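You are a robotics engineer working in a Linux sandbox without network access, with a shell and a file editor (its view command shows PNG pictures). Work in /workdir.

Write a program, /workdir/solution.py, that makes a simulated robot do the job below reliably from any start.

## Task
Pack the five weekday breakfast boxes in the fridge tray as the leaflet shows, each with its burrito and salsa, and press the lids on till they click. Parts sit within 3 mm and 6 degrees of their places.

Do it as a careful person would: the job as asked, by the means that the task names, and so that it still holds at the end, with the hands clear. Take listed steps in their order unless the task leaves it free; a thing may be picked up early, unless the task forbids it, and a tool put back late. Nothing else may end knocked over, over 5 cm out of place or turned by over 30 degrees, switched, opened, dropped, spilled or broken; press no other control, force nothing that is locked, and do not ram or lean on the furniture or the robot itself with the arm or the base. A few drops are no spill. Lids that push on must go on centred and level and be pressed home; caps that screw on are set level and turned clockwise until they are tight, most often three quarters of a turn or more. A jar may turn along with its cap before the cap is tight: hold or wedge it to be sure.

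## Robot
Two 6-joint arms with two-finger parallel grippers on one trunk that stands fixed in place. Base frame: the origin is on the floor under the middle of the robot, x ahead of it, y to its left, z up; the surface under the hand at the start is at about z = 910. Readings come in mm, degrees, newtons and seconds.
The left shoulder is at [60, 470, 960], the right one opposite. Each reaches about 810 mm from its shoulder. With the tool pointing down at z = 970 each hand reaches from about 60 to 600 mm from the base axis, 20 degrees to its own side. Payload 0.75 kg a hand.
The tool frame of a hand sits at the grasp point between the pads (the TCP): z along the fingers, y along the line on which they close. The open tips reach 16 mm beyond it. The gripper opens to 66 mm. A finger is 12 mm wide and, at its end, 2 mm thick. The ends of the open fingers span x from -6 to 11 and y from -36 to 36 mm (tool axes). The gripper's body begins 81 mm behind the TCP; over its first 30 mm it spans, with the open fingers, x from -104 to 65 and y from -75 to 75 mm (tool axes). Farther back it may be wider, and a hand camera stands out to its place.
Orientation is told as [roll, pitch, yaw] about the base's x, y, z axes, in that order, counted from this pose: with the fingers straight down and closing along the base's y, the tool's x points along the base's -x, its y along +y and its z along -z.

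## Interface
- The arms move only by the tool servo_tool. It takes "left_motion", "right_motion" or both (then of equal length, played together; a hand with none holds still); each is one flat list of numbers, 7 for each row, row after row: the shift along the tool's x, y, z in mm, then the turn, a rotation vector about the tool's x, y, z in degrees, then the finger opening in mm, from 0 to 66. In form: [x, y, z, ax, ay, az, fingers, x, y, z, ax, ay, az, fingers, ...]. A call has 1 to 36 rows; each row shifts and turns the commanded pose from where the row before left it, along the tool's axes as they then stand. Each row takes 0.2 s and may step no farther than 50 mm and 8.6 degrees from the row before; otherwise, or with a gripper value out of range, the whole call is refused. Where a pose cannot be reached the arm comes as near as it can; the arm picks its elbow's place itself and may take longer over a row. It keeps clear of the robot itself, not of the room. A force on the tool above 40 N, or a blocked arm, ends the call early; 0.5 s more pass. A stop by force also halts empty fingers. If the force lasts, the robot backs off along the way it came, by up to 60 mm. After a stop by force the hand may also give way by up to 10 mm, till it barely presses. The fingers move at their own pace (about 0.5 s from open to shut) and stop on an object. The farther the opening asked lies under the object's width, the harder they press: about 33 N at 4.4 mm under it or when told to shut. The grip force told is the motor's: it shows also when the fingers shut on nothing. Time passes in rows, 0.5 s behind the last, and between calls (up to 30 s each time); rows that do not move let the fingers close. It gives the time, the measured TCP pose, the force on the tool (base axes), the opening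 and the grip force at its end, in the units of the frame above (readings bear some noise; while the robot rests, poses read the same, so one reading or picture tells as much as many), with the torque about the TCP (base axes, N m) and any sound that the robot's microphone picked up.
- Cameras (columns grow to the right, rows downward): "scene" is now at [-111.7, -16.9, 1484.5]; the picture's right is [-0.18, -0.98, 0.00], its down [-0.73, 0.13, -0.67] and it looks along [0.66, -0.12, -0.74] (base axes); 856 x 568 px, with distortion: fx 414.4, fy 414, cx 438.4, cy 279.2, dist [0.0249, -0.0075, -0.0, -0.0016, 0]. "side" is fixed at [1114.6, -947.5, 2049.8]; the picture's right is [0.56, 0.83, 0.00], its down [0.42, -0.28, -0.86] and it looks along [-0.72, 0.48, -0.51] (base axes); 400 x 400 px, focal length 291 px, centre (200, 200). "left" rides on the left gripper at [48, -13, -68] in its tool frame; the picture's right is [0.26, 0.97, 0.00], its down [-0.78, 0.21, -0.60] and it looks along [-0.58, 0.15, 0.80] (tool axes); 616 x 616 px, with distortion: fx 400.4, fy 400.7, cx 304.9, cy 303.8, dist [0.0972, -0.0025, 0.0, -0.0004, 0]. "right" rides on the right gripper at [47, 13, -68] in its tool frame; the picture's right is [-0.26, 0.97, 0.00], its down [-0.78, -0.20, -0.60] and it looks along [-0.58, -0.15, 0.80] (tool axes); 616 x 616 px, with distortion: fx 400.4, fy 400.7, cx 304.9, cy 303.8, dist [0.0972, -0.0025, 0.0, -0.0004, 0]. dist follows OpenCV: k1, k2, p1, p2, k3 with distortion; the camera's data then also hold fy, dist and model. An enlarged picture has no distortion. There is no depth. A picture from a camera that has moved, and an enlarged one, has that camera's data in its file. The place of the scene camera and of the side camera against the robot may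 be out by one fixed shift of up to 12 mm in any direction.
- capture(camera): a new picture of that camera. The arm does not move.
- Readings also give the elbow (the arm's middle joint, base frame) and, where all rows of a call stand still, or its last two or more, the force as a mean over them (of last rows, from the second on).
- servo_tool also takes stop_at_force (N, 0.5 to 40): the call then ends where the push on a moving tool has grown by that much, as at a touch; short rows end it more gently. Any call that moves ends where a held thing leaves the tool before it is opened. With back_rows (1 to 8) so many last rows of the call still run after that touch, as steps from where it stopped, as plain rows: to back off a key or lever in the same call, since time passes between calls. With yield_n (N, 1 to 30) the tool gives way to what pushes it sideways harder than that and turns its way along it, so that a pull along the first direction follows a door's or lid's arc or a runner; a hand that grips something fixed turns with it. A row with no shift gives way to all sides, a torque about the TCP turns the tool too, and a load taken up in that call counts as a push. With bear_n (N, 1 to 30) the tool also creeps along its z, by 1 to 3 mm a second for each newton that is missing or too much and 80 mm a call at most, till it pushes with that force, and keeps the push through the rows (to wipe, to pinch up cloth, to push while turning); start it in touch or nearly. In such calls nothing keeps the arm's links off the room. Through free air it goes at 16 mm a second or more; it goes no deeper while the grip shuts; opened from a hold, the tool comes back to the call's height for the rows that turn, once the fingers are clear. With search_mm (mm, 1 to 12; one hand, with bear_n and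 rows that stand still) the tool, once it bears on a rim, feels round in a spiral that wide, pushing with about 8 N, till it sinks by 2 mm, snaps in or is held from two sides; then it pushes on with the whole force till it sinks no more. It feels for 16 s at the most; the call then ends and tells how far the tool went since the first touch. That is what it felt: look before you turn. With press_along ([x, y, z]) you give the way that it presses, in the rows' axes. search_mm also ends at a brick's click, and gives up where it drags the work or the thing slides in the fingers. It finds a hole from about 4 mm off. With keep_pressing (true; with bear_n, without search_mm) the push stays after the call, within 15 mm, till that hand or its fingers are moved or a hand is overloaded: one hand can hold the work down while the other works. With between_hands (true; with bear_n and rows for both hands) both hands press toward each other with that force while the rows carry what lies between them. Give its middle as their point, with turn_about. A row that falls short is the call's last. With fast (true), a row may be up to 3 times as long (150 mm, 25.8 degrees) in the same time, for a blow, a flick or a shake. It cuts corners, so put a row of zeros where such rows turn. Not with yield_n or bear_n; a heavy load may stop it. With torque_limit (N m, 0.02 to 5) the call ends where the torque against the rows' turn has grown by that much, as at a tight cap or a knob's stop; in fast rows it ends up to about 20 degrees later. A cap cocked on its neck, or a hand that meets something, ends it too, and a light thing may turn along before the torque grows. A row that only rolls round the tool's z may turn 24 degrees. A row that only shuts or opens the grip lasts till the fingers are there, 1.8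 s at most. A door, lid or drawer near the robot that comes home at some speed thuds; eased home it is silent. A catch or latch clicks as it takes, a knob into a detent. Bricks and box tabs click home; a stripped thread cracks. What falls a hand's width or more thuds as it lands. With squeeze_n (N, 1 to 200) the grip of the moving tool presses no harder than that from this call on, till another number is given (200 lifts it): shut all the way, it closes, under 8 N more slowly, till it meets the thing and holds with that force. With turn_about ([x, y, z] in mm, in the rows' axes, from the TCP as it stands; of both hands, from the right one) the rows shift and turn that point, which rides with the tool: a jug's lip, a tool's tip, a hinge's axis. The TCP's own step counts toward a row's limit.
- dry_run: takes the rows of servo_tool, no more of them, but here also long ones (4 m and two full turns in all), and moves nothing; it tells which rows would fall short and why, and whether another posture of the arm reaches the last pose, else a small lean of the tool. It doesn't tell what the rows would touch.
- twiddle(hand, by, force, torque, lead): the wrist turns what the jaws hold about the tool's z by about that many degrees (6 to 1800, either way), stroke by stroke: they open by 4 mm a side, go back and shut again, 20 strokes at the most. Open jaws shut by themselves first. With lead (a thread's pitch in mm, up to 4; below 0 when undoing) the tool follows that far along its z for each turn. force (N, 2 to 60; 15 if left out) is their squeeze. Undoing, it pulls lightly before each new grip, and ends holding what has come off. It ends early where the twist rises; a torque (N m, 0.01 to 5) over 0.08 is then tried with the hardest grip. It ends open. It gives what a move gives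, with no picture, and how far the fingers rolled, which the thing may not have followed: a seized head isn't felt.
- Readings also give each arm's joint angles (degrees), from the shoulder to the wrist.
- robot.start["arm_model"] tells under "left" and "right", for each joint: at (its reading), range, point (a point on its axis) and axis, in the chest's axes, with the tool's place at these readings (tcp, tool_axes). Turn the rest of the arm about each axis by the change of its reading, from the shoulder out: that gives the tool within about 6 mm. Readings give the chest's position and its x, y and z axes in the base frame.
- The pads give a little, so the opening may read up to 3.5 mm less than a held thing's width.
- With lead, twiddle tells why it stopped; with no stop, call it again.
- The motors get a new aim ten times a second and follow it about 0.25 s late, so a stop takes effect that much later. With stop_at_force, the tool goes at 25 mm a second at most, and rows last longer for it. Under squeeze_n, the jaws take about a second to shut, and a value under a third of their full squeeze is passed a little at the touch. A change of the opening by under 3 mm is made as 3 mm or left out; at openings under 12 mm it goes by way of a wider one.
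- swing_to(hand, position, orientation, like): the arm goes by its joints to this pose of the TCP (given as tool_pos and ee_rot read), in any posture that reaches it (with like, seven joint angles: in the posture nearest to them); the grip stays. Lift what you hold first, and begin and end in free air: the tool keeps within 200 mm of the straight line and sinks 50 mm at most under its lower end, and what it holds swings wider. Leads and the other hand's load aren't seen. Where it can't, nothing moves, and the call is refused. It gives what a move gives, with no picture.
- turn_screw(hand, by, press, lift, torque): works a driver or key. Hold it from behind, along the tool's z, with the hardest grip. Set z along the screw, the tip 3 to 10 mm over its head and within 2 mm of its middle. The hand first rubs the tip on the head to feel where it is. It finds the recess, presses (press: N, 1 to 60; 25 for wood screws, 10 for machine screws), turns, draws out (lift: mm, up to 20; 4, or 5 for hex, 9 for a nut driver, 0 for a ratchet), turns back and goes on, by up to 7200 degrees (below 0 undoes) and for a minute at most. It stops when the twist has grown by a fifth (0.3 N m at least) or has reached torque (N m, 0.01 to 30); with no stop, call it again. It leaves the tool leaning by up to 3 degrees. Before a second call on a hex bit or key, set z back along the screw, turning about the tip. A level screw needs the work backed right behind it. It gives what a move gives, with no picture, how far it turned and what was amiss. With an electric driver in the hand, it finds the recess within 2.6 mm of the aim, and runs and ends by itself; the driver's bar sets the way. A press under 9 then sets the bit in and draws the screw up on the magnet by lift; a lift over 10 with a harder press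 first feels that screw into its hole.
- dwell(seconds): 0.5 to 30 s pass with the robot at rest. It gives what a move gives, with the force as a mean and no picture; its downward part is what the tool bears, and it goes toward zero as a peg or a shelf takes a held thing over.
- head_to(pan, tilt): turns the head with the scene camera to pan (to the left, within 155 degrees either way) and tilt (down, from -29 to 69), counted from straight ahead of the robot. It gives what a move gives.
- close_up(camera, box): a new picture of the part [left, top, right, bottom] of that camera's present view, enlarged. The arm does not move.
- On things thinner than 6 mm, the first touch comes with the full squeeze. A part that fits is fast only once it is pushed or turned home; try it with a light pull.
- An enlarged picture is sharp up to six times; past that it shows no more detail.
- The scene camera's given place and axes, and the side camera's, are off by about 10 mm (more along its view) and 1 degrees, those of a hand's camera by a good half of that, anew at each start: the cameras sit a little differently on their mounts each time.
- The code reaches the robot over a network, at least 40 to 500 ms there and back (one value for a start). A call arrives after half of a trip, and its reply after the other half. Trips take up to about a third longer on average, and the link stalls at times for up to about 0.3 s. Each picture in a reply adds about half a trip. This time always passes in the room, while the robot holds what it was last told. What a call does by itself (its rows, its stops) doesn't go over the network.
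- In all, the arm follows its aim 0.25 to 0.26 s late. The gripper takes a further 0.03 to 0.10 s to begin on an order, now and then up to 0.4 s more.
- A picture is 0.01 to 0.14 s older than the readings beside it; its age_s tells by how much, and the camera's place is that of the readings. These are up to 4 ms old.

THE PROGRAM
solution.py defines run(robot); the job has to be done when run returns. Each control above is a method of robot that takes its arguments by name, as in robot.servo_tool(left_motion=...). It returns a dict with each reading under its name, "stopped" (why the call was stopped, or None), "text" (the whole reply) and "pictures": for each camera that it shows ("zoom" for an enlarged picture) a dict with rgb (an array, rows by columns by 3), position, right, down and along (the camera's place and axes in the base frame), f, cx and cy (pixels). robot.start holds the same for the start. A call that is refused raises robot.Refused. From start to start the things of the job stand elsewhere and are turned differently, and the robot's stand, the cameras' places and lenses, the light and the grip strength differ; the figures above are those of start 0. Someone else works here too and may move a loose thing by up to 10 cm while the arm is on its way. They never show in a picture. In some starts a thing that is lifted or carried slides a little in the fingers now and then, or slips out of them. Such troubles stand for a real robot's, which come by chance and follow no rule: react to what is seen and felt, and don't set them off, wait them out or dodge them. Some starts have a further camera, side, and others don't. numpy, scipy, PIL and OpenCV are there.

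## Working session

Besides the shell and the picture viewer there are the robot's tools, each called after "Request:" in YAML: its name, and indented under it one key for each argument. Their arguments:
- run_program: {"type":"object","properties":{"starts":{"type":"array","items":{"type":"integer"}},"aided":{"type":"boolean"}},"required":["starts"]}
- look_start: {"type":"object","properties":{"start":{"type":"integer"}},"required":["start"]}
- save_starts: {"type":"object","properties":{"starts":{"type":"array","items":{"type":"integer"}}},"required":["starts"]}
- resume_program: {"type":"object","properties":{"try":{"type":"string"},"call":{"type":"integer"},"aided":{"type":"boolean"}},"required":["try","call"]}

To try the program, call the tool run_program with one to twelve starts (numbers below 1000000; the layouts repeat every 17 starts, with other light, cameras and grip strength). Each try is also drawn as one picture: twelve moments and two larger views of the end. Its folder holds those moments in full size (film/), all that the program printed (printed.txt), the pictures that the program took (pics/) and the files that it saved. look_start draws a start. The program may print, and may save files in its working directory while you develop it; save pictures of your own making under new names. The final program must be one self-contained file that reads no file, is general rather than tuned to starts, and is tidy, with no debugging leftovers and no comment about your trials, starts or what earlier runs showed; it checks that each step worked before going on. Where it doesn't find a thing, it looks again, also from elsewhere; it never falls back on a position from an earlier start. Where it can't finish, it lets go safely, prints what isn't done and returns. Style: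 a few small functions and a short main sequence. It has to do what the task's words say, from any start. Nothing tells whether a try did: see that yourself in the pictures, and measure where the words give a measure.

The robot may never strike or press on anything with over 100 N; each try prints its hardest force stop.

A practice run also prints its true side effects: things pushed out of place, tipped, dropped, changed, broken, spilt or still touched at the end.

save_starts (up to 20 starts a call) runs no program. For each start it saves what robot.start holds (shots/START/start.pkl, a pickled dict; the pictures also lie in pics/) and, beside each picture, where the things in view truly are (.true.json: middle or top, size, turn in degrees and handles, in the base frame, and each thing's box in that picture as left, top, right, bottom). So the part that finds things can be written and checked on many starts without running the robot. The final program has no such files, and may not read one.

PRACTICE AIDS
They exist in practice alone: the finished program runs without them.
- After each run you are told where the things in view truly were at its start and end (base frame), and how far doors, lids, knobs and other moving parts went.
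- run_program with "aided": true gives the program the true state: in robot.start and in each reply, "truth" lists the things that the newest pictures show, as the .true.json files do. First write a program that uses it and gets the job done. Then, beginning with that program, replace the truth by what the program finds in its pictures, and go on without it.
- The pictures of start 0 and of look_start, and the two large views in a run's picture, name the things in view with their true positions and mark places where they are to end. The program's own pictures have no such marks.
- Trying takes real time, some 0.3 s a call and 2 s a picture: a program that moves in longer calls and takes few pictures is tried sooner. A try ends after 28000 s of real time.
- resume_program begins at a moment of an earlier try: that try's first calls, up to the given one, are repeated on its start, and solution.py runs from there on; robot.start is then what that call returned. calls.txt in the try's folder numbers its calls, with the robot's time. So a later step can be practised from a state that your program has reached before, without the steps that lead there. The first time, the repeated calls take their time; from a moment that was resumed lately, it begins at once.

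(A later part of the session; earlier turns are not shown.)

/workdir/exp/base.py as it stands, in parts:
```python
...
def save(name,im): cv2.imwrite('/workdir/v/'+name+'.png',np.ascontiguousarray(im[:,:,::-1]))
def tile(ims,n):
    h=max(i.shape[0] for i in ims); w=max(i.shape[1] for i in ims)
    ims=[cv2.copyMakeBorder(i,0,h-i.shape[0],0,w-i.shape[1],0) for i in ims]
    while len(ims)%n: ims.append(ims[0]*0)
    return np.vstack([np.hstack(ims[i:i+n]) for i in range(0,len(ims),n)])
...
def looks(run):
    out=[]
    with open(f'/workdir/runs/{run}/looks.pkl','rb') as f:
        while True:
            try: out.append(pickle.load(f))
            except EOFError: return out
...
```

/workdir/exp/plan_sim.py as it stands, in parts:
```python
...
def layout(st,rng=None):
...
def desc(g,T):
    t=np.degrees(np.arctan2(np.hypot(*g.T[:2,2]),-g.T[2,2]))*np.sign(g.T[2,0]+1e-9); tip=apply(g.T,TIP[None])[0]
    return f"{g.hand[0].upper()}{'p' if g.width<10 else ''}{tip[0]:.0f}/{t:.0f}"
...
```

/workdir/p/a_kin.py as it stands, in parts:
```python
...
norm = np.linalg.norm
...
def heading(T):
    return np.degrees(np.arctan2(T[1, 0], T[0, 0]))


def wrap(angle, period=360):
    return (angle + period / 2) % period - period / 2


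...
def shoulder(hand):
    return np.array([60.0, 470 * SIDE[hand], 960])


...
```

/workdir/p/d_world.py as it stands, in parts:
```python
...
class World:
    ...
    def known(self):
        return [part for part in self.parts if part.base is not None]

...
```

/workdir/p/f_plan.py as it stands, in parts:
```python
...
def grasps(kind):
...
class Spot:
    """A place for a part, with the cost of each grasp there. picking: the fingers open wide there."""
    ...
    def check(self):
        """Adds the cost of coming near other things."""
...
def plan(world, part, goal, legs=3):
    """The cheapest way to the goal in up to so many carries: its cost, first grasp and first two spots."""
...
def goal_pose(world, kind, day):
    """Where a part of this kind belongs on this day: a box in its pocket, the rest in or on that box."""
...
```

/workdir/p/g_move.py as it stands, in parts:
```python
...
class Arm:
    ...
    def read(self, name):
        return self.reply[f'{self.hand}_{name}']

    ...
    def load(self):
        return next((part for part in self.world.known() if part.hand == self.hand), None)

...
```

```bash
cd /workdir; cat > exp/t9.py <<'E'
exec(open('/workdir/exp/base.py').read())
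L=looks('016_start0')
print([d['n'] for d in L])
ims=[]
for d in L:
    if d['n'] in (258,261,265,267,269,277):
        ims.append(cv2.imdecode(d['pic']['rgb'],1))
        print(d['n'],[(t['name'],t.get('middle',t.get('top')),t.get('size'),t.get('turn')) for t in d['truth']][:12] if isinstance(d['truth'],list) else d['truth'])
save('a',tile(ims,3))
E
python3 exp/t9.py | cut -c1-1500
```

```text
[2, 4, 6, 8, 10, 12, 14, 16, 18, 20, 22, 24, 26, 28, 30, 32, 35, 37, 39, 41, 43, 46, 48, 51, 58, 61, 63, 70, 73, 80, 83, 87, 96, 100, 106, 109, 118, 128, 132, 138, 141, 144, 153, 158, 163, 166, 170, 181, 185, 190, 193, 196, 206, 210, 217, 220, 224, 234, 237, 243, 246, 249, 258, 261, 265, 267, 269, 277]
258 [('fridge tray', None, [430.0, 207.0, 15.0], None), ('breakfast box', None, [58.0, 166.0, 32.0], None), ('red-taped burrito', None, [42.0, 42.0, 102.0], None), ('salsa cup', None, [43.0, 43.0, 40.0], None), ('breakfast box', None, [58.0, 166.0, 32.0], None), ('green-taped burrito', None, [42.0, 42.0, 102.0], None), ('salsa cup', None, [43.0, 43.0, 40.0], None), ('breakfast box', None, [58.0, 166.0, 32.0], None), ('red-taped burrito', None, [42.0, 42.0, 102.0], None), ('salsa cup', None, [43.0, 43.0, 40.0], None), ('breakfast box', None, [58.0, 166.0, 32.0], None), ('green-taped burrito', None, [42.0, 42.0, 102.0], None)]
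261 [('fridge tray', None, [430.0, 207.0, 15.0], None), ('breakfast box', None, [58.0, 166.0, 32.0], None), ('red-taped burrito', None, [42.0, 42.0, 102.0], None), ('salsa cup', None, [43.0, 43.0, 40.0], None), ('breakfast box', None, [58.0, 166.0, 32.0], None), ('green-taped burrito', None, [42.0, 42.0, 102.0], None), ('salsa cup', None, [43.0, 43.0, 40.0], None), ('breakfast box', None, [58.0, 166.0, 32.0], None), ('red-taped burrito', None, [42.0, 42.0, 102.0], None), ('salsa cup', None, [43.0, 43.0, 40.0], None), ('breakfast box', None, [58.0, 166.0, 32.0], None), ('green-taped burrito', None, [42.0, 42.0, 102.0], None)]
265 [('fridge tray', None, [430.0, 207.0, 15.0], None), ('breakfast box', None, [58.0, 166.0, 32.0], None), ('red-taped burrito', None, [42.0, 42.0, 102.0], None), ('salsa cup', None, [43.0, 43.0, 40.0], None), ('breakfast box', None, [58.0, 166.0, 32.0], None), ('green-taped burrito', None, [42.0, 42.0, 102.0], None), ('salsa cup', None, [43.0, 43.0, 40.0], None), ('breakfast box', None, [58.0, 166.0, 32.0], None), ('red-taped burrito', None, [42.0, 42.0, 102.0], None), ('salsa cup', None, [43.0, 43.0, 40.0], None), ('breakfast box', None, [58.0, 166.0, 32.0], None), ('green-taped burrito', None, [42.0, 42.0, 102.0], None)]
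267 [('fridge tray', None, [430.0, 207.0, 15.0], None), ('breakfast box', None, [58.0, 166.0, 32.0], None), ('red-taped burrito', None, [42.0, 42.0, 102.0], None), ('salsa cup', None, [43.0, 43.0, 40.0], None), ('breakfast box', None, [58.0, 166.0, 32.0], None), ('green-taped burrito', None, [42.0, 42.0, 102.0], None), ('salsa cup', None, [43.0, 43.0, 40.0], None), ('breakfast box', None, [58.0, 166.0, 32.0], None), ('red-taped burrito', None, [42.0, 42.0, 102.0], None), ('salsa cup', None, [43.0, 43.0, 40.0], None), ('breakfast box', None, [58.0, 166.0, 32.0], None), ('green-taped burrito', None, [42.0, 42.0, 102.0], None)]
269 [('fridge tray', None, [430.0, 207.0, 15.0], None), ('breakfast box', None, [58.0, 166.0, 32.0], None), ('red-taped burrito', None, [42.0, 42.0, 102.0], None), ('salsa cup', None, [43.0, 43.0, 40.0], None), ('breakfast box', None, [58.0, 166.0, 32.0], None), ('green-taped burrito', None, [42.0, 42.0, 102.0], None), ('salsa cup', None, [43.0, 43.0, 40.0], None), ('breakfast box', None, [58.0, 166.0, 32.0], None), ('red-taped burrito', None, [42.0, 42.0, 102.0], None), ('salsa cup', None, [43.0, 43.0, 40.0], None), ('breakfast box', None, [58.0, 166.0, 32.0], None), ('green-taped burrito', None, [42.0, 42.0, 102.0], None)]
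277 [('fridge tray', None, [430.0, 207.0, 15.0], None), ('breakfast box', None, [58.0, 166.0, 32.0], None), ('red-taped burrito', None, [42.0, 42.0, 102.0], None), ('salsa cup', None, [43.0, 43.0, 40.0], None), ('breakfast box', None, [58.0, 166.0, 32.0], None), ('green-taped burrito', None, [42.0, 42.0, 102.0], None), ('salsa cup', None, [43.0, 43.0, 40.0], None), ('breakfast box', None, [58.0, 166.0, 32.0], None), ('red-taped burrito', None, [42.0, 42.0, 102.0], None), ('salsa cup', None, [43.0, 43.0, 40.0], None), ('breakfast box', None, [58.0, 166.0, 32.0], None), ('green-taped burrito', None, [42.0, 42.0, 102.0], None)]
```

View /workdir/v/a.png

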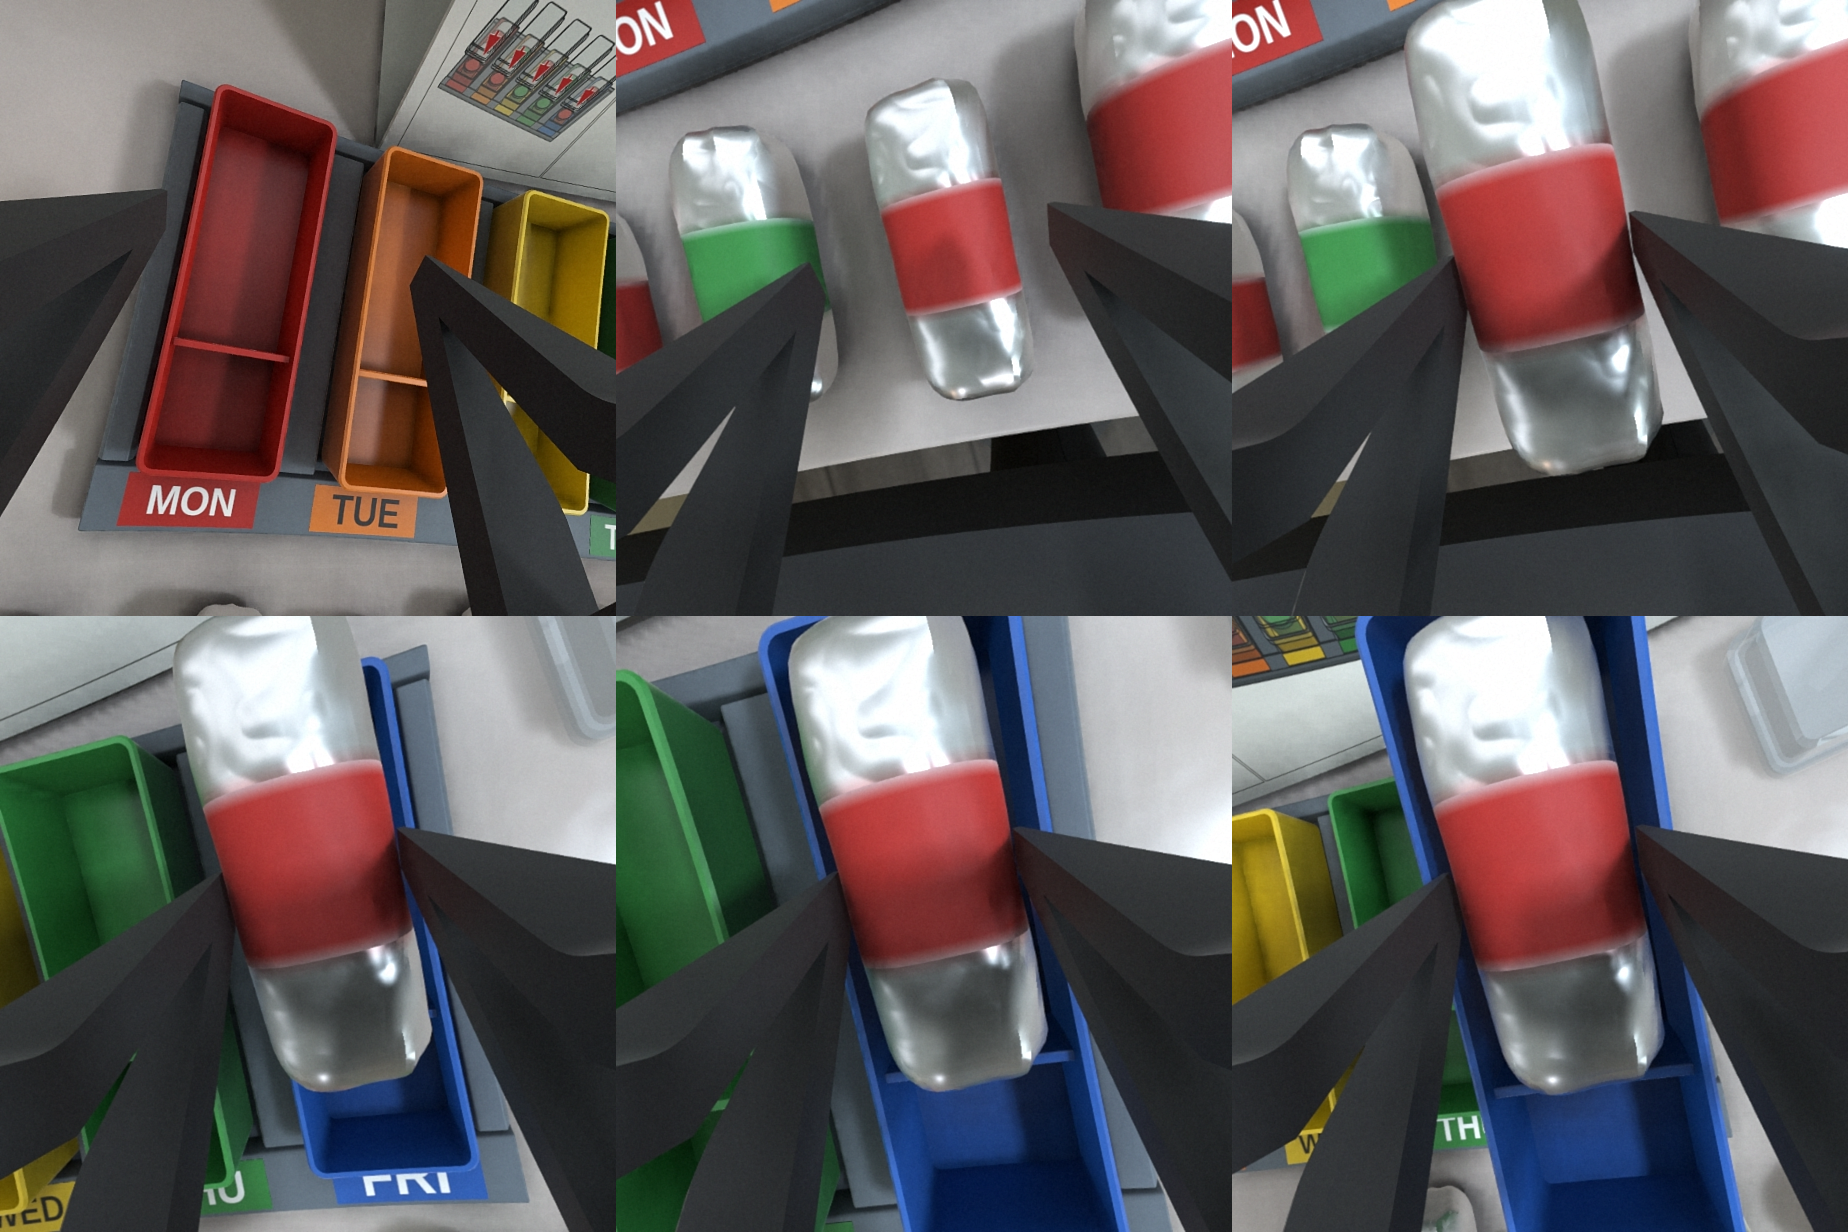

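```bash
cd /workdir; cat > exp/t9.py <<'E'
exec(open('/workdir/exp/base.py').read())
L=looks('016_start0')
for d in L:
    if d['n'] in (269,277):
        for t in d['truth']: print(d['n'],t)
E
python3 exp/t9.py | cut -c1-260; cat runs/016_start0/printed.txt | tail -5
```

```text
269 {'name': 'fridge tray', 'centre': [547.0, -73.0, 918.0], 'size': [430.0, 207.0, 15.0], 'yaw': -90.0, 'tilt': 0, 'foot_top_z': [910.0, 925.0]}
269 {'name': 'breakfast box', 'centre': [557.0, 97.0, 932.0], 'size': [58.0, 166.0, 32.0], 'yaw': -90.0, 'tilt': 0, 'foot_top_z': [916.0, 948.0]}
269 {'name': 'red-taped burrito', 'centre': [359.0, 158.0, 931.0], 'size': [42.0, 42.0, 102.0], 'yaw': -98.0, 'tilt': 90, 'foot_top_z': [910.0, 952.0]}
269 {'name': 'salsa cup', 'centre': [329.0, -268.0, 930.0], 'size': [43.0, 43.0, 40.0], 'yaw': 153.0, 'tilt': 0, 'foot_top_z': [910.0, 950.0]}
269 {'name': 'breakfast box', 'centre': [557.0, 12.0, 932.0], 'size': [58.0, 166.0, 32.0], 'yaw': -89.0, 'tilt': 0, 'foot_top_z': [916.0, 948.0]}
269 {'name': 'green-taped burrito', 'centre': [371.0, -130.0, 931.0], 'size': [42.0, 42.0, 102.0], 'yaw': -91.0, 'tilt': 90, 'foot_top_z': [910.0, 952.0]}
269 {'name': 'salsa cup', 'centre': [367.0, -193.0, 930.0], 'size': [43.0, 43.0, 40.0], 'yaw': -77.0, 'tilt': 0, 'foot_top_z': [910.0, 950.0]}
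269 {'name': 'breakfast box', 'centre': [557.0, -72.0, 932.0], 'size': [58.0, 166.0, 32.0], 'yaw': -90.0, 'tilt': 0, 'foot_top_z': [916.0, 948.0]}
269 {'name': 'red-taped burrito', 'centre': [581.0, -243.0, 947.0], 'size': [42.0, 42.0, 102.0], 'yaw': -89.0, 'tilt': 90, 'foot_top_z': [925.0, 968.0]}
269 {'name': 'salsa cup', 'centre': [402.0, -268.0, 930.0], 'size': [43.0, 43.0, 40.0], 'yaw': -170.0, 'tilt': 0, 'foot_top_z': [910.0, 950.0]}
269 {'name': 'breakfast box', 'centre': [557.0, -158.0, 932.0], 'size': [58.0, 166.0, 32.0], 'yaw': -90.0, 'tilt': 0, 'foot_top_z': [916.0, 948.0]}
269 {'name': 'green-taped burrito', 'centre': [362.0, 75.0, 931.0], 'size': [42.0, 42.0, 102.0], 'yaw': -95.0, 'tilt': 90, 'foot_top_z': [910.0, 952.0]}
269 {'name': 'salsa cup', 'centre': [286.0, -386.0, 930.0], 'size': [43.0, 43.0, 40.0], 'yaw': 150.0, 'tilt': 0, 'foot_top_z': [910.0, 950.0]}
269 {'name': 'breakfast box', 'centre': [557.0, -243.0, 932.0], 'size': [58.0, 166.0, 32.0], 'yaw': -90.0, 'tilt': 0, 'foot_top_z': [916.0, 948.0]}
269 {'name': 'red-taped burrito', 'centre': [364.0, -71.0, 931.0], 'size': [42.0, 42.0, 102.0], 'yaw': -89.0, 'tilt': 90, 'foot_top_z': [910.0, 952.0]}
269 {'name': 'salsa cup', 'centre': [403.0, -345.0, 930.0], 'size': [43.0, 43.0, 40.0], 'yaw': 102.0, 'tilt': 0, 'foot_top_z': [910.0, 950.0]}
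277 {'name': 'fridge tray', 'centre': [547.0, -73.0, 918.0], 'size': [430.0, 207.0, 15.0], 'yaw': -90.0, 'tilt': 0, 'foot_top_z': [910.0, 925.0]}
277 {'name': 'breakfast box', 'centre': [557.0, 97.0, 932.0], 'size': [58.0, 166.0, 32.0], 'yaw': -90.0, 'tilt': 0, 'foot_top_z': [916.0, 948.0]}
277 {'name': 'red-taped burrito', 'centre': [359.0, 158.0, 931.0], 'size': [42.0, 42.0, 102.0], 'yaw': -98.0, 'tilt': 90, 'foot_top_z': [910.0, 952.0]}
277 {'name': 'salsa cup', 'centre': [329.0, -268.0, 930.0], 'size': [43.0, 43.0, 40.0], 'yaw': 153.0, 'tilt': 0, 'foot_top_z': [910.0, 950.0]}
277 {'name': 'breakfast box', 'centre': [557.0, 12.0, 932.0], 'size': [58.0, 166.0, 32.0], 'yaw': -89.0, 'tilt': 0, 'foot_top_z': [916.0, 948.0]}
277 {'name': 'green-taped burrito', 'centre': [371.0, -130.0, 931.0], 'size': [42.0, 42.0, 102.0], 'yaw': -91.0, 'tilt': 90, 'foot_top_z': [910.0, 952.0]}
277 {'name': 'salsa cup', 'centre': [367.0, -193.0, 930.0], 'size': [43.0, 43.0, 40.0], 'yaw': -77.0, 'tilt': 0, 'foot_top_z': [910.0, 950.0]}
277 {'name': 'breakfast box', 'centre': [557.0, -72.0, 932.0], 'size': [58.0, 166.0, 32.0], 'yaw': -90.0, 'tilt': 0, 'foot_top_z': [916.0, 948.0]}
277 {'name': 'red-taped burrito', 'centre': [575.0, -244.0, 1029.0], 'size': [42.0, 42.0, 102.0], 'yaw': -88.0, 'tilt': 97, 'foot_top_z': [1001.0, 1058.0]}
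277 {'name': 'salsa cup', 'centre': [402.0, -268.0, 930.0], 'size': [43.0, 43.0, 40.0], 'yaw': -170.0, 'tilt': 0, 'foot_top_z': [910.0, 950.0]}
277 {'name': 'breakfast box', 'centre': [557.0, -158.0, 932.0], 'size': [58.0, 166.0, 32.0], 'yaw': -90.0, 'tilt': 0, 'foot_top_z': [916.0, 948.0]}
277 {'name': 'green-taped burrito', 'centre': [362.0, 75.0, 931.0], 'size': [42.0, 42.0, 102.0], 'yaw': -95.0, 'tilt': 90, 'foot_top_z': [910.0, 952.0]}
277 {'name': 'salsa cup', 'centre': [286.0, -386.0, 930.0], 'size': [43.0, 43.0, 40.0], 'yaw': 150.0, 'tilt': 0, 'foot_top_z': [910.0, 950.0]}
277 {'name': 'breakfast box', 'centre': [553.0, -243.0, 1018.0], 'size': [58.0, 166.0, 32.0], 'yaw': -89.0, 'tilt': 8, 'foot_top_z': [990.0, 1046.0]}
277 {'name': 'red-taped burrito', 'centre': [364.0, -71.0, 931.0], 'size': [42.0, 42.0, 102.0], 'yaw': -89.0, 'tilt': 90, 'foot_top_z': [910.0, 952.0]}
277 {'name': 'salsa cup', 'centre': [403.0, -345.0, 930.0], 'size': [43.0, 43.0, 40.0], 'yaw': 102.0, 'tilt': 0, 'foot_top_z': [910.0, 950.0]}
                                                ~~~~~~~~~~^^^^^^
  File "solution.py", line 408, in pose
    return part.base @ twist(self.x[part.index])
           ~~~~~~~~~~^~~~~~~~~~~~~~~~~~~~~~~~~~~
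ValueError: matmul: Input operand 0 does not have enough dimensions (has 0, gufunc core with signature (n?,k),(k,m?)->(n?,m?) requires 1)
```

View /workdir/runs/016_start0/film.png

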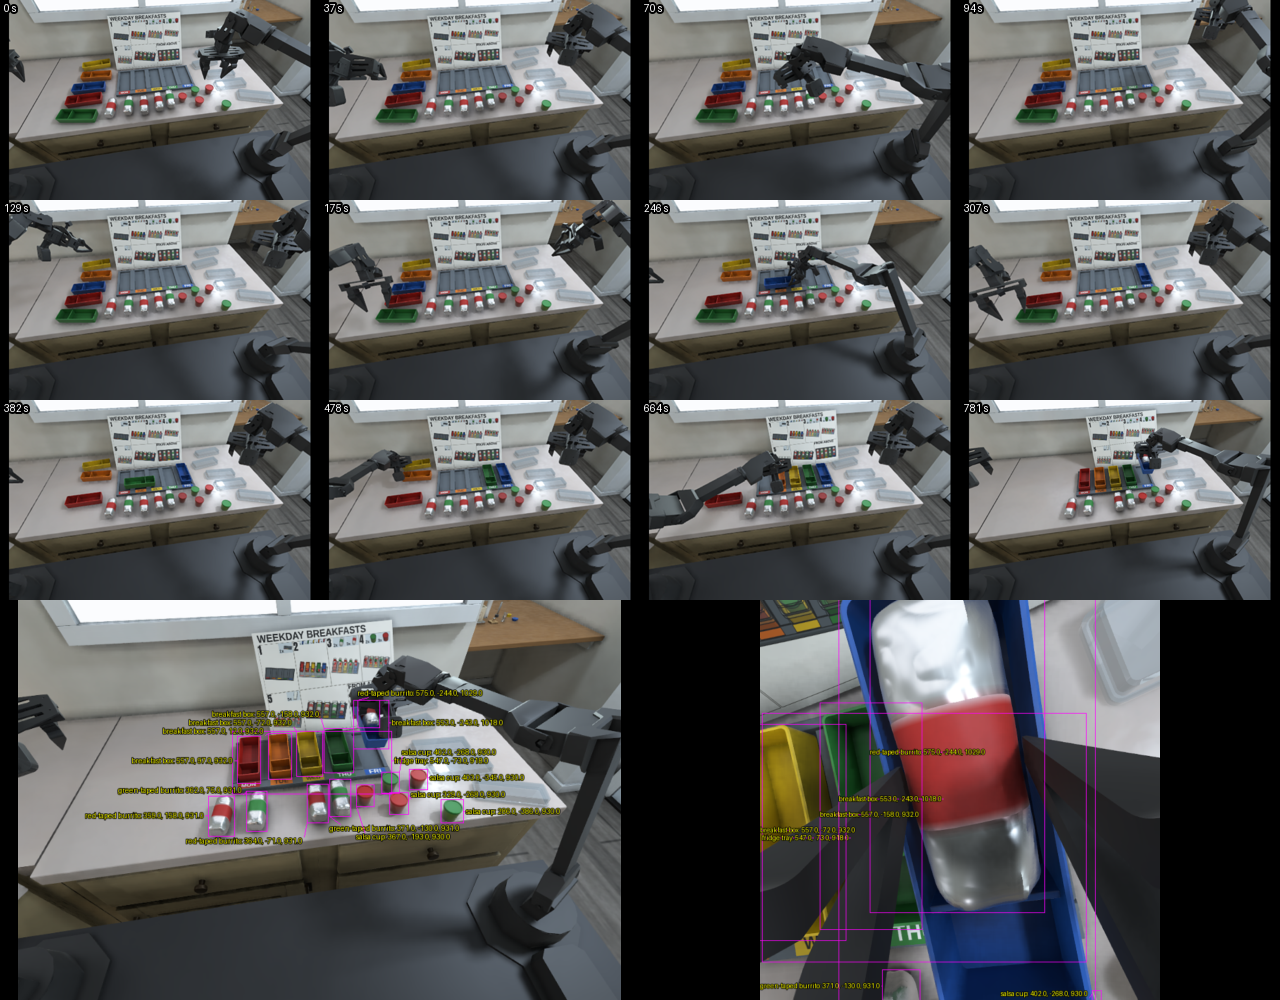

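```bash
cd /workdir; cat exp/plan_sim.py exp/fake.py exp/runfake.py; ls shots | tr '\n' ' '
```

```text
exec(open('/workdir/exp/base.py').read())
def layout(st,rng=None):
    th=[]
    for s in (st,st+17,st+34,st+51,st+68):
        for f in glob.glob(f'/workdir/shots/{s}/pics/*.true.json'):
            tj=json.load(open(f)); th+=tj if isinstance(tj,list) else tj['things']
    U=[]; W=World()
    for t in th:
        if all(norm(np.subtract(t['centre'],u['centre']))>38 for u in U): U.append(t)
    P=lambda t:pose([*t['centre'][:2],910],turn(2,t['yaw']+90))
    W.put(W.tray,P([t for t in U if 'tray' in t['name']][0]),resting(1,1))
    def fill(kind,hues,ts):
        for h,t in zip(hues,ts): W.put([p for p in W.parts if p.kind==kind and p.hue==h and p.base is None][0],t,resting(1,1))
    fill('box',['green','red','blue','orange','yellow'],[P(t) for t in sorted([t for t in U if 'box' in t['name']],key=lambda t:t['centre'][0])])
    b=[t for t in U if 'burr' in t['name']]; fill('burrito',[t['name'].split('-')[0] for t in b],[P(t) for t in b])
    fill('cup',['red','green','red','red','green'],[P(t) for t in sorted([t for t in U if 'cup' in t['name']],key=lambda t:-t['centre'][1])])
    W.leaflet=leaflet_span(W); return W
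def desc(g,T):
    t=np.degrees(np.arctan2(np.hypot(*g.T[:2,2]),-g.T[2,2]))*np.sign(g.T[2,0]+1e-9); tip=apply(g.T,TIP[None])[0]
    return f"{g.hand[0].upper()}{'p' if g.width<10 else ''}{tip[0]:.0f}/{t:.0f}"
def simulate(W,kinds):
    out=[]
    for kind in kinds:
        for _ in range(5):
            best=(np.inf,)
            for day in range(4,-1,-1):
                if any(p.kind==kind and p.day==day for p in W.parts): continue
                for p in W.known():
                    if p.kind==kind and p.hue==LEAFLET[kind][day] and p.day is None:
                        c=plan(W,p,goal_pose(W,kind,day))[0]
                        if c<best[0]: best=(c,p,day)
                if best[0]<np.inf: break
            if best[0]==np.inf: out.append('STUCK '+kind); return out
            c,p,day=best; s=f'{DAYS[day][:2]}[{c:.0f}]'
            for leg in range(4):
                G=goal_pose(W,kind,day); c,g,a,b=plan(W,p,G); s+=' '+desc(g,b.T); W.put(p,b.T,resting(1,1))
                if b.T is G: break
                s+=f'>({b.T[0,3]:.0f},{b.T[1,3]:.0f},{heading(b.T):.0f})'
            p.day=day; out.append(s)
        out.append('\n   ')
    return out
if __name__=='__main__':
  for st in map(int,sys.argv[1:]):
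    t=time.time(); W=layout(st); print(st,round(W.tray.base[1,3]),' '.join(simulate(W,['box','burrito','cup'])),round(time.time()-t),flush=True)
# kinematic stand-in for the robot, to catch errors in motion code
class Fake:
    class Refused(Exception): pass
    def __init__(s,st=0):
        s.start=pickle.load(open(f'/workdir/shots/{st}/start.pkl','rb')); s.T={h:forward(h,joints(s.start,h)) for h in SIDE}; s.t=0; s.op={h:66. for h in SIDE}; s.trace=[]
    def reply(s):
        r=dict(t=s.t,stopped=None,text='',pictures={})
        for h in SIDE:
            q=inverse(h,s.T[h]); T=forward(h,q); r[h+'_joint angles']=np.insert(q,2,0); r[h+'_tool_pos']=T[:3,3]; r[h+'_opening']=s.op[h]; r[h+'_grip_force']=0
            r[h+'_ee_rot']=Rotation.from_matrix(T[:3,:3]@DOWN).as_euler('xyz',degrees=True)
        return r
    def swing_to(s,hand,position,orientation,like): s.T[hand]=pose(position,Rotation.from_euler('xyz',orientation,degrees=True).as_matrix()@DOWN); s.t+=2; return s.reply()
    def servo_tool(s,left_motion=None,right_motion=None,**k):
        h='left' if left_motion else 'right'; rows=np.reshape(left_motion or right_motion,(-1,7)); assert len(rows)<=36
        for r in rows:
            assert norm(r[:3])<=50 and norm(r[3:6])<=8.6; q0=inverse(h,s.T[h]); s.T[h]=s.T[h]@twist(r[:6]); s.op[h]=r[6]; q=inverse(h,s.T[h])
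            if abs(q-q0).max()>25 or abs(q[5])>175 or norm(wrist(h,s.T[h]))>605.5: print('  bad row',h,q0,q)
            s.trace.append((h,s.T[h]))
        s.t+=.2*len(rows)+.6; return s.reply()
import os; os.chdir('/tmp')
exec(open('/workdir/solution.py').read()); exec(open('/workdir/exp/fake.py').read().replace('pickle.','_pk.'))
run(Fake(0))
0 1 10 11 12 13 14 15 16 17 18 19 2 20 21 22 23 24 25 26 27 28 29 3 30 31 32 33 4 45 5 6 62 7 79 8 9 
```

```bash
cd /workdir; cat > exp/t9.py <<'E'
import sys; sys.argv=sys.argv[:1]
src=open('/workdir/exp/plan_sim.py').read().split("if __name__")[0]; exec(src)
for st in range(17):
    W=layout(st)
    print(st,'tray %.0f %.0f'%tuple(W.tray.base[:2,3]),' | '.join('%.0f %.0f %.0f d%.0f'%(*p.base[:2,3],wrap(heading(p.base)),norm((p.base[:3,3]-shoulder('left'))[:2])) for p in W.known() if p.kind=='box' and p.base[0,3]>600),np.round(W.leaflet))
for f in sorted(glob.glob('/workdir/exp/w*.pkl')):
    try:
        s=pickle.load(open(f,'rb')); print(f,type(s))
    except Exception as e: print(f,e)
E
python3 exp/t9.py | cut -c1-260
```

```text
0 tray 546 -74 620 261 -93 d598 | 734 276 99 d701 [-260.  255.]
1 tray 547 26 705 444 104 d646 | 774 304 2 d733 [-260.  238.]
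2 tray 548 -85 632 254 -103 d611 | 784 241 32 d759 [-260.  246.]
3 tray 546 -74 632 294 -94 d598 | 767 273 35 d734 [-260  260]
4 tray 546 -74 641 298 -94 d606 | 783 203 172 d771 [-260.  229.]
5 tray 544 -57 606 292 -91 d574 | 773 273 -136 d740 [-260.  243.]
6 tray 546 -88 725 406 97 d668 | 757 251 169 d731 [-260  260]
7 tray 550 -88 627 337 -86 d582 | 773 282 -39 d737 [-260  260]
8 tray 551 37 622 407 96 d566 | 790 382 119 d735 [-260.  250.]
9 tray 558 -86 728 295 -130 d691 [-260  260]
10 tray 546 -74 611 305 -94 d575 | 714 256 98 d688 [-260.  236.]
11 tray 546 -74  [-260  260]
12 tray 546 40 604 435 -87 d545 | 761 362 -156 d709 [-260.  251.]
13 tray 546 58 655 391 -104 d600 | 795 429 103 d736 [-260.  235.]
14 tray 546 -74 614 278 -93 d586 | 762 264 20 d732 [-260  260]
15 tray 556 -82 675 255 -109 d651 | 812 255 -77 d782 [-260.  241.]
16 tray 546 -74 608 312 -93 d570 | 743 245 -31 d719 [-260.  243.]
/workdir/exp/w0.pkl <class 'tuple'>
/workdir/exp/w1.pkl <class 'tuple'>
/workdir/exp/w12.pkl <class 'tuple'>
/workdir/exp/w16.pkl <class 'tuple'>
/workdir/exp/w4.pkl <class 'tuple'>
/workdir/exp/w9.pkl <class 'tuple'>
```

```bash
cd /workdir; cat > exp/t9.py <<'E'
import sys; sys.argv=sys.argv[:1]
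src=open('/workdir/exp/plan_sim.py').read().split("if __name__")[0]; exec(src)
print(sorted(set(desc(g,None) for g in grasps('box') if g.hand=='left' and g.width<10)))
for st in (1,15,2,4):
    W=layout(st)
    bs=[p for p in W.known() if p.kind=='box']
    print(st,[np.round([*p.base[:2,3],heading(p.base)]).tolist() for p in bs])
    p=max(bs,key=lambda p:p.base[0,3])
    for q in bs:
        if q is not p: q.base=None
    o=grasps('box'); s=Spot(W,p,p.base,o,True); a=s.costs.min(0).copy(); b=s.check().costs.min(0)
    print('  reach',[desc(g,None) for g,c in zip(o,a) if c<np.inf]); print('  clear',[desc(g,None) for g,c in zip(o,b) if c<np.inf])
    print('  ',[plan(W,p,goal_pose(W,'box',d))[0] for d in range(5)])
E
python3 exp/t9.py | cut -c1-600
```

```text
['Lp-31/-15', 'Lp-31/-28', 'Lp-31/0', 'Lp-31/10', 'Lp-31/20', 'Lp-31/28', 'Lp-31/35', 'Lp-31/41', 'Lp-31/46', 'Lp-31/51', 'Lp-31/55', 'Lp-81/-15', 'Lp-81/-28', 'Lp-81/0', 'Lp-81/10', 'Lp-81/20', 'Lp-81/28', 'Lp-81/35', 'Lp-81/41', 'Lp-81/46', 'Lp-81/51', 'Lp-81/55', 'Lp81/-15', 'Lp81/-28', 'Lp81/0', 'Lp81/10', 'Lp81/20', 'Lp81/28', 'Lp81/35', 'Lp81/41', 'Lp81/46', 'Lp81/51', 'Lp81/55']
1 [[448.0, 406.0, -89.0], [705.0, 444.0, 104.0], [774.0, 304.0, 2.0], [350.0, 386.0, 77.0], [586.0, 380.0, 71.0]]
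  reach ['L-60/28', 'L-60/35', 'L-60/41', 'L-60/46', 'L-60/51', 'L-60/55', 'L-45/35', 'L-45/41', 'L-45/46', 'L-45/51', 'L-45/55', 'L-30/35', 'L-30/41', 'L-30/46', 'L-30/51', 'L-30/55', 'L-15/41', 'L-15/46', 'L-15/51', 'L-15/55', 'L0/46', 'L0/51', 'L0/55', 'L15/51', 'L15/55', 'L30/55']
  clear []
   [inf, inf, inf, inf, inf]
15 [[427.0, 293.0, -96.0], [675.0, 255.0, -109.0], [812.0, 255.0, -77.0], [333.0, 303.0, -86.0], [531.0, 279.0, -89.0]]
  reach []
  clear []
   [inf, inf, inf, inf, inf]
2 [[421.0, 309.0, -84.0], [632.0, 254.0, -103.0], [784.0, 241.0, 32.0], [317.0, 350.0, -79.0], [516.0, 279.0, -87.0]]
  reach ['Lp-81/51', 'Lp-81/55']
  clear ['Lp-81/51']
   [np.float64(19.607989421933546), np.float64(19.6492434085448), np.float64(38.016540890841405), np.float64(40.940027465045084), np.float64(40.93309348728076)]
4 [[423.0, 277.0, -94.0], [641.0, 298.0, -94.0], [783.0, 203.0, 172.0], [329.0, 309.0, -96.0], [524.0, 285.0, 85.0]]
  reach ['L15/51', 'L15/55', 'L30/46', 'L30/51', 'L30/55', 'L45/46', 'L45/51', 'L45/55', 'L60/41', 'L60/46', 'L60/51', 'L60/55']
  clear ['L45/46', 'L45/51', 'L60/41', 'L60/46', 'L60/51']
   [np.float64(23.17377925486065), np.float64(24.493552108041644), np.float64(23.363408660617836), np.float64(23.29200623577919), np.float64(23.291855796951573)]
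```

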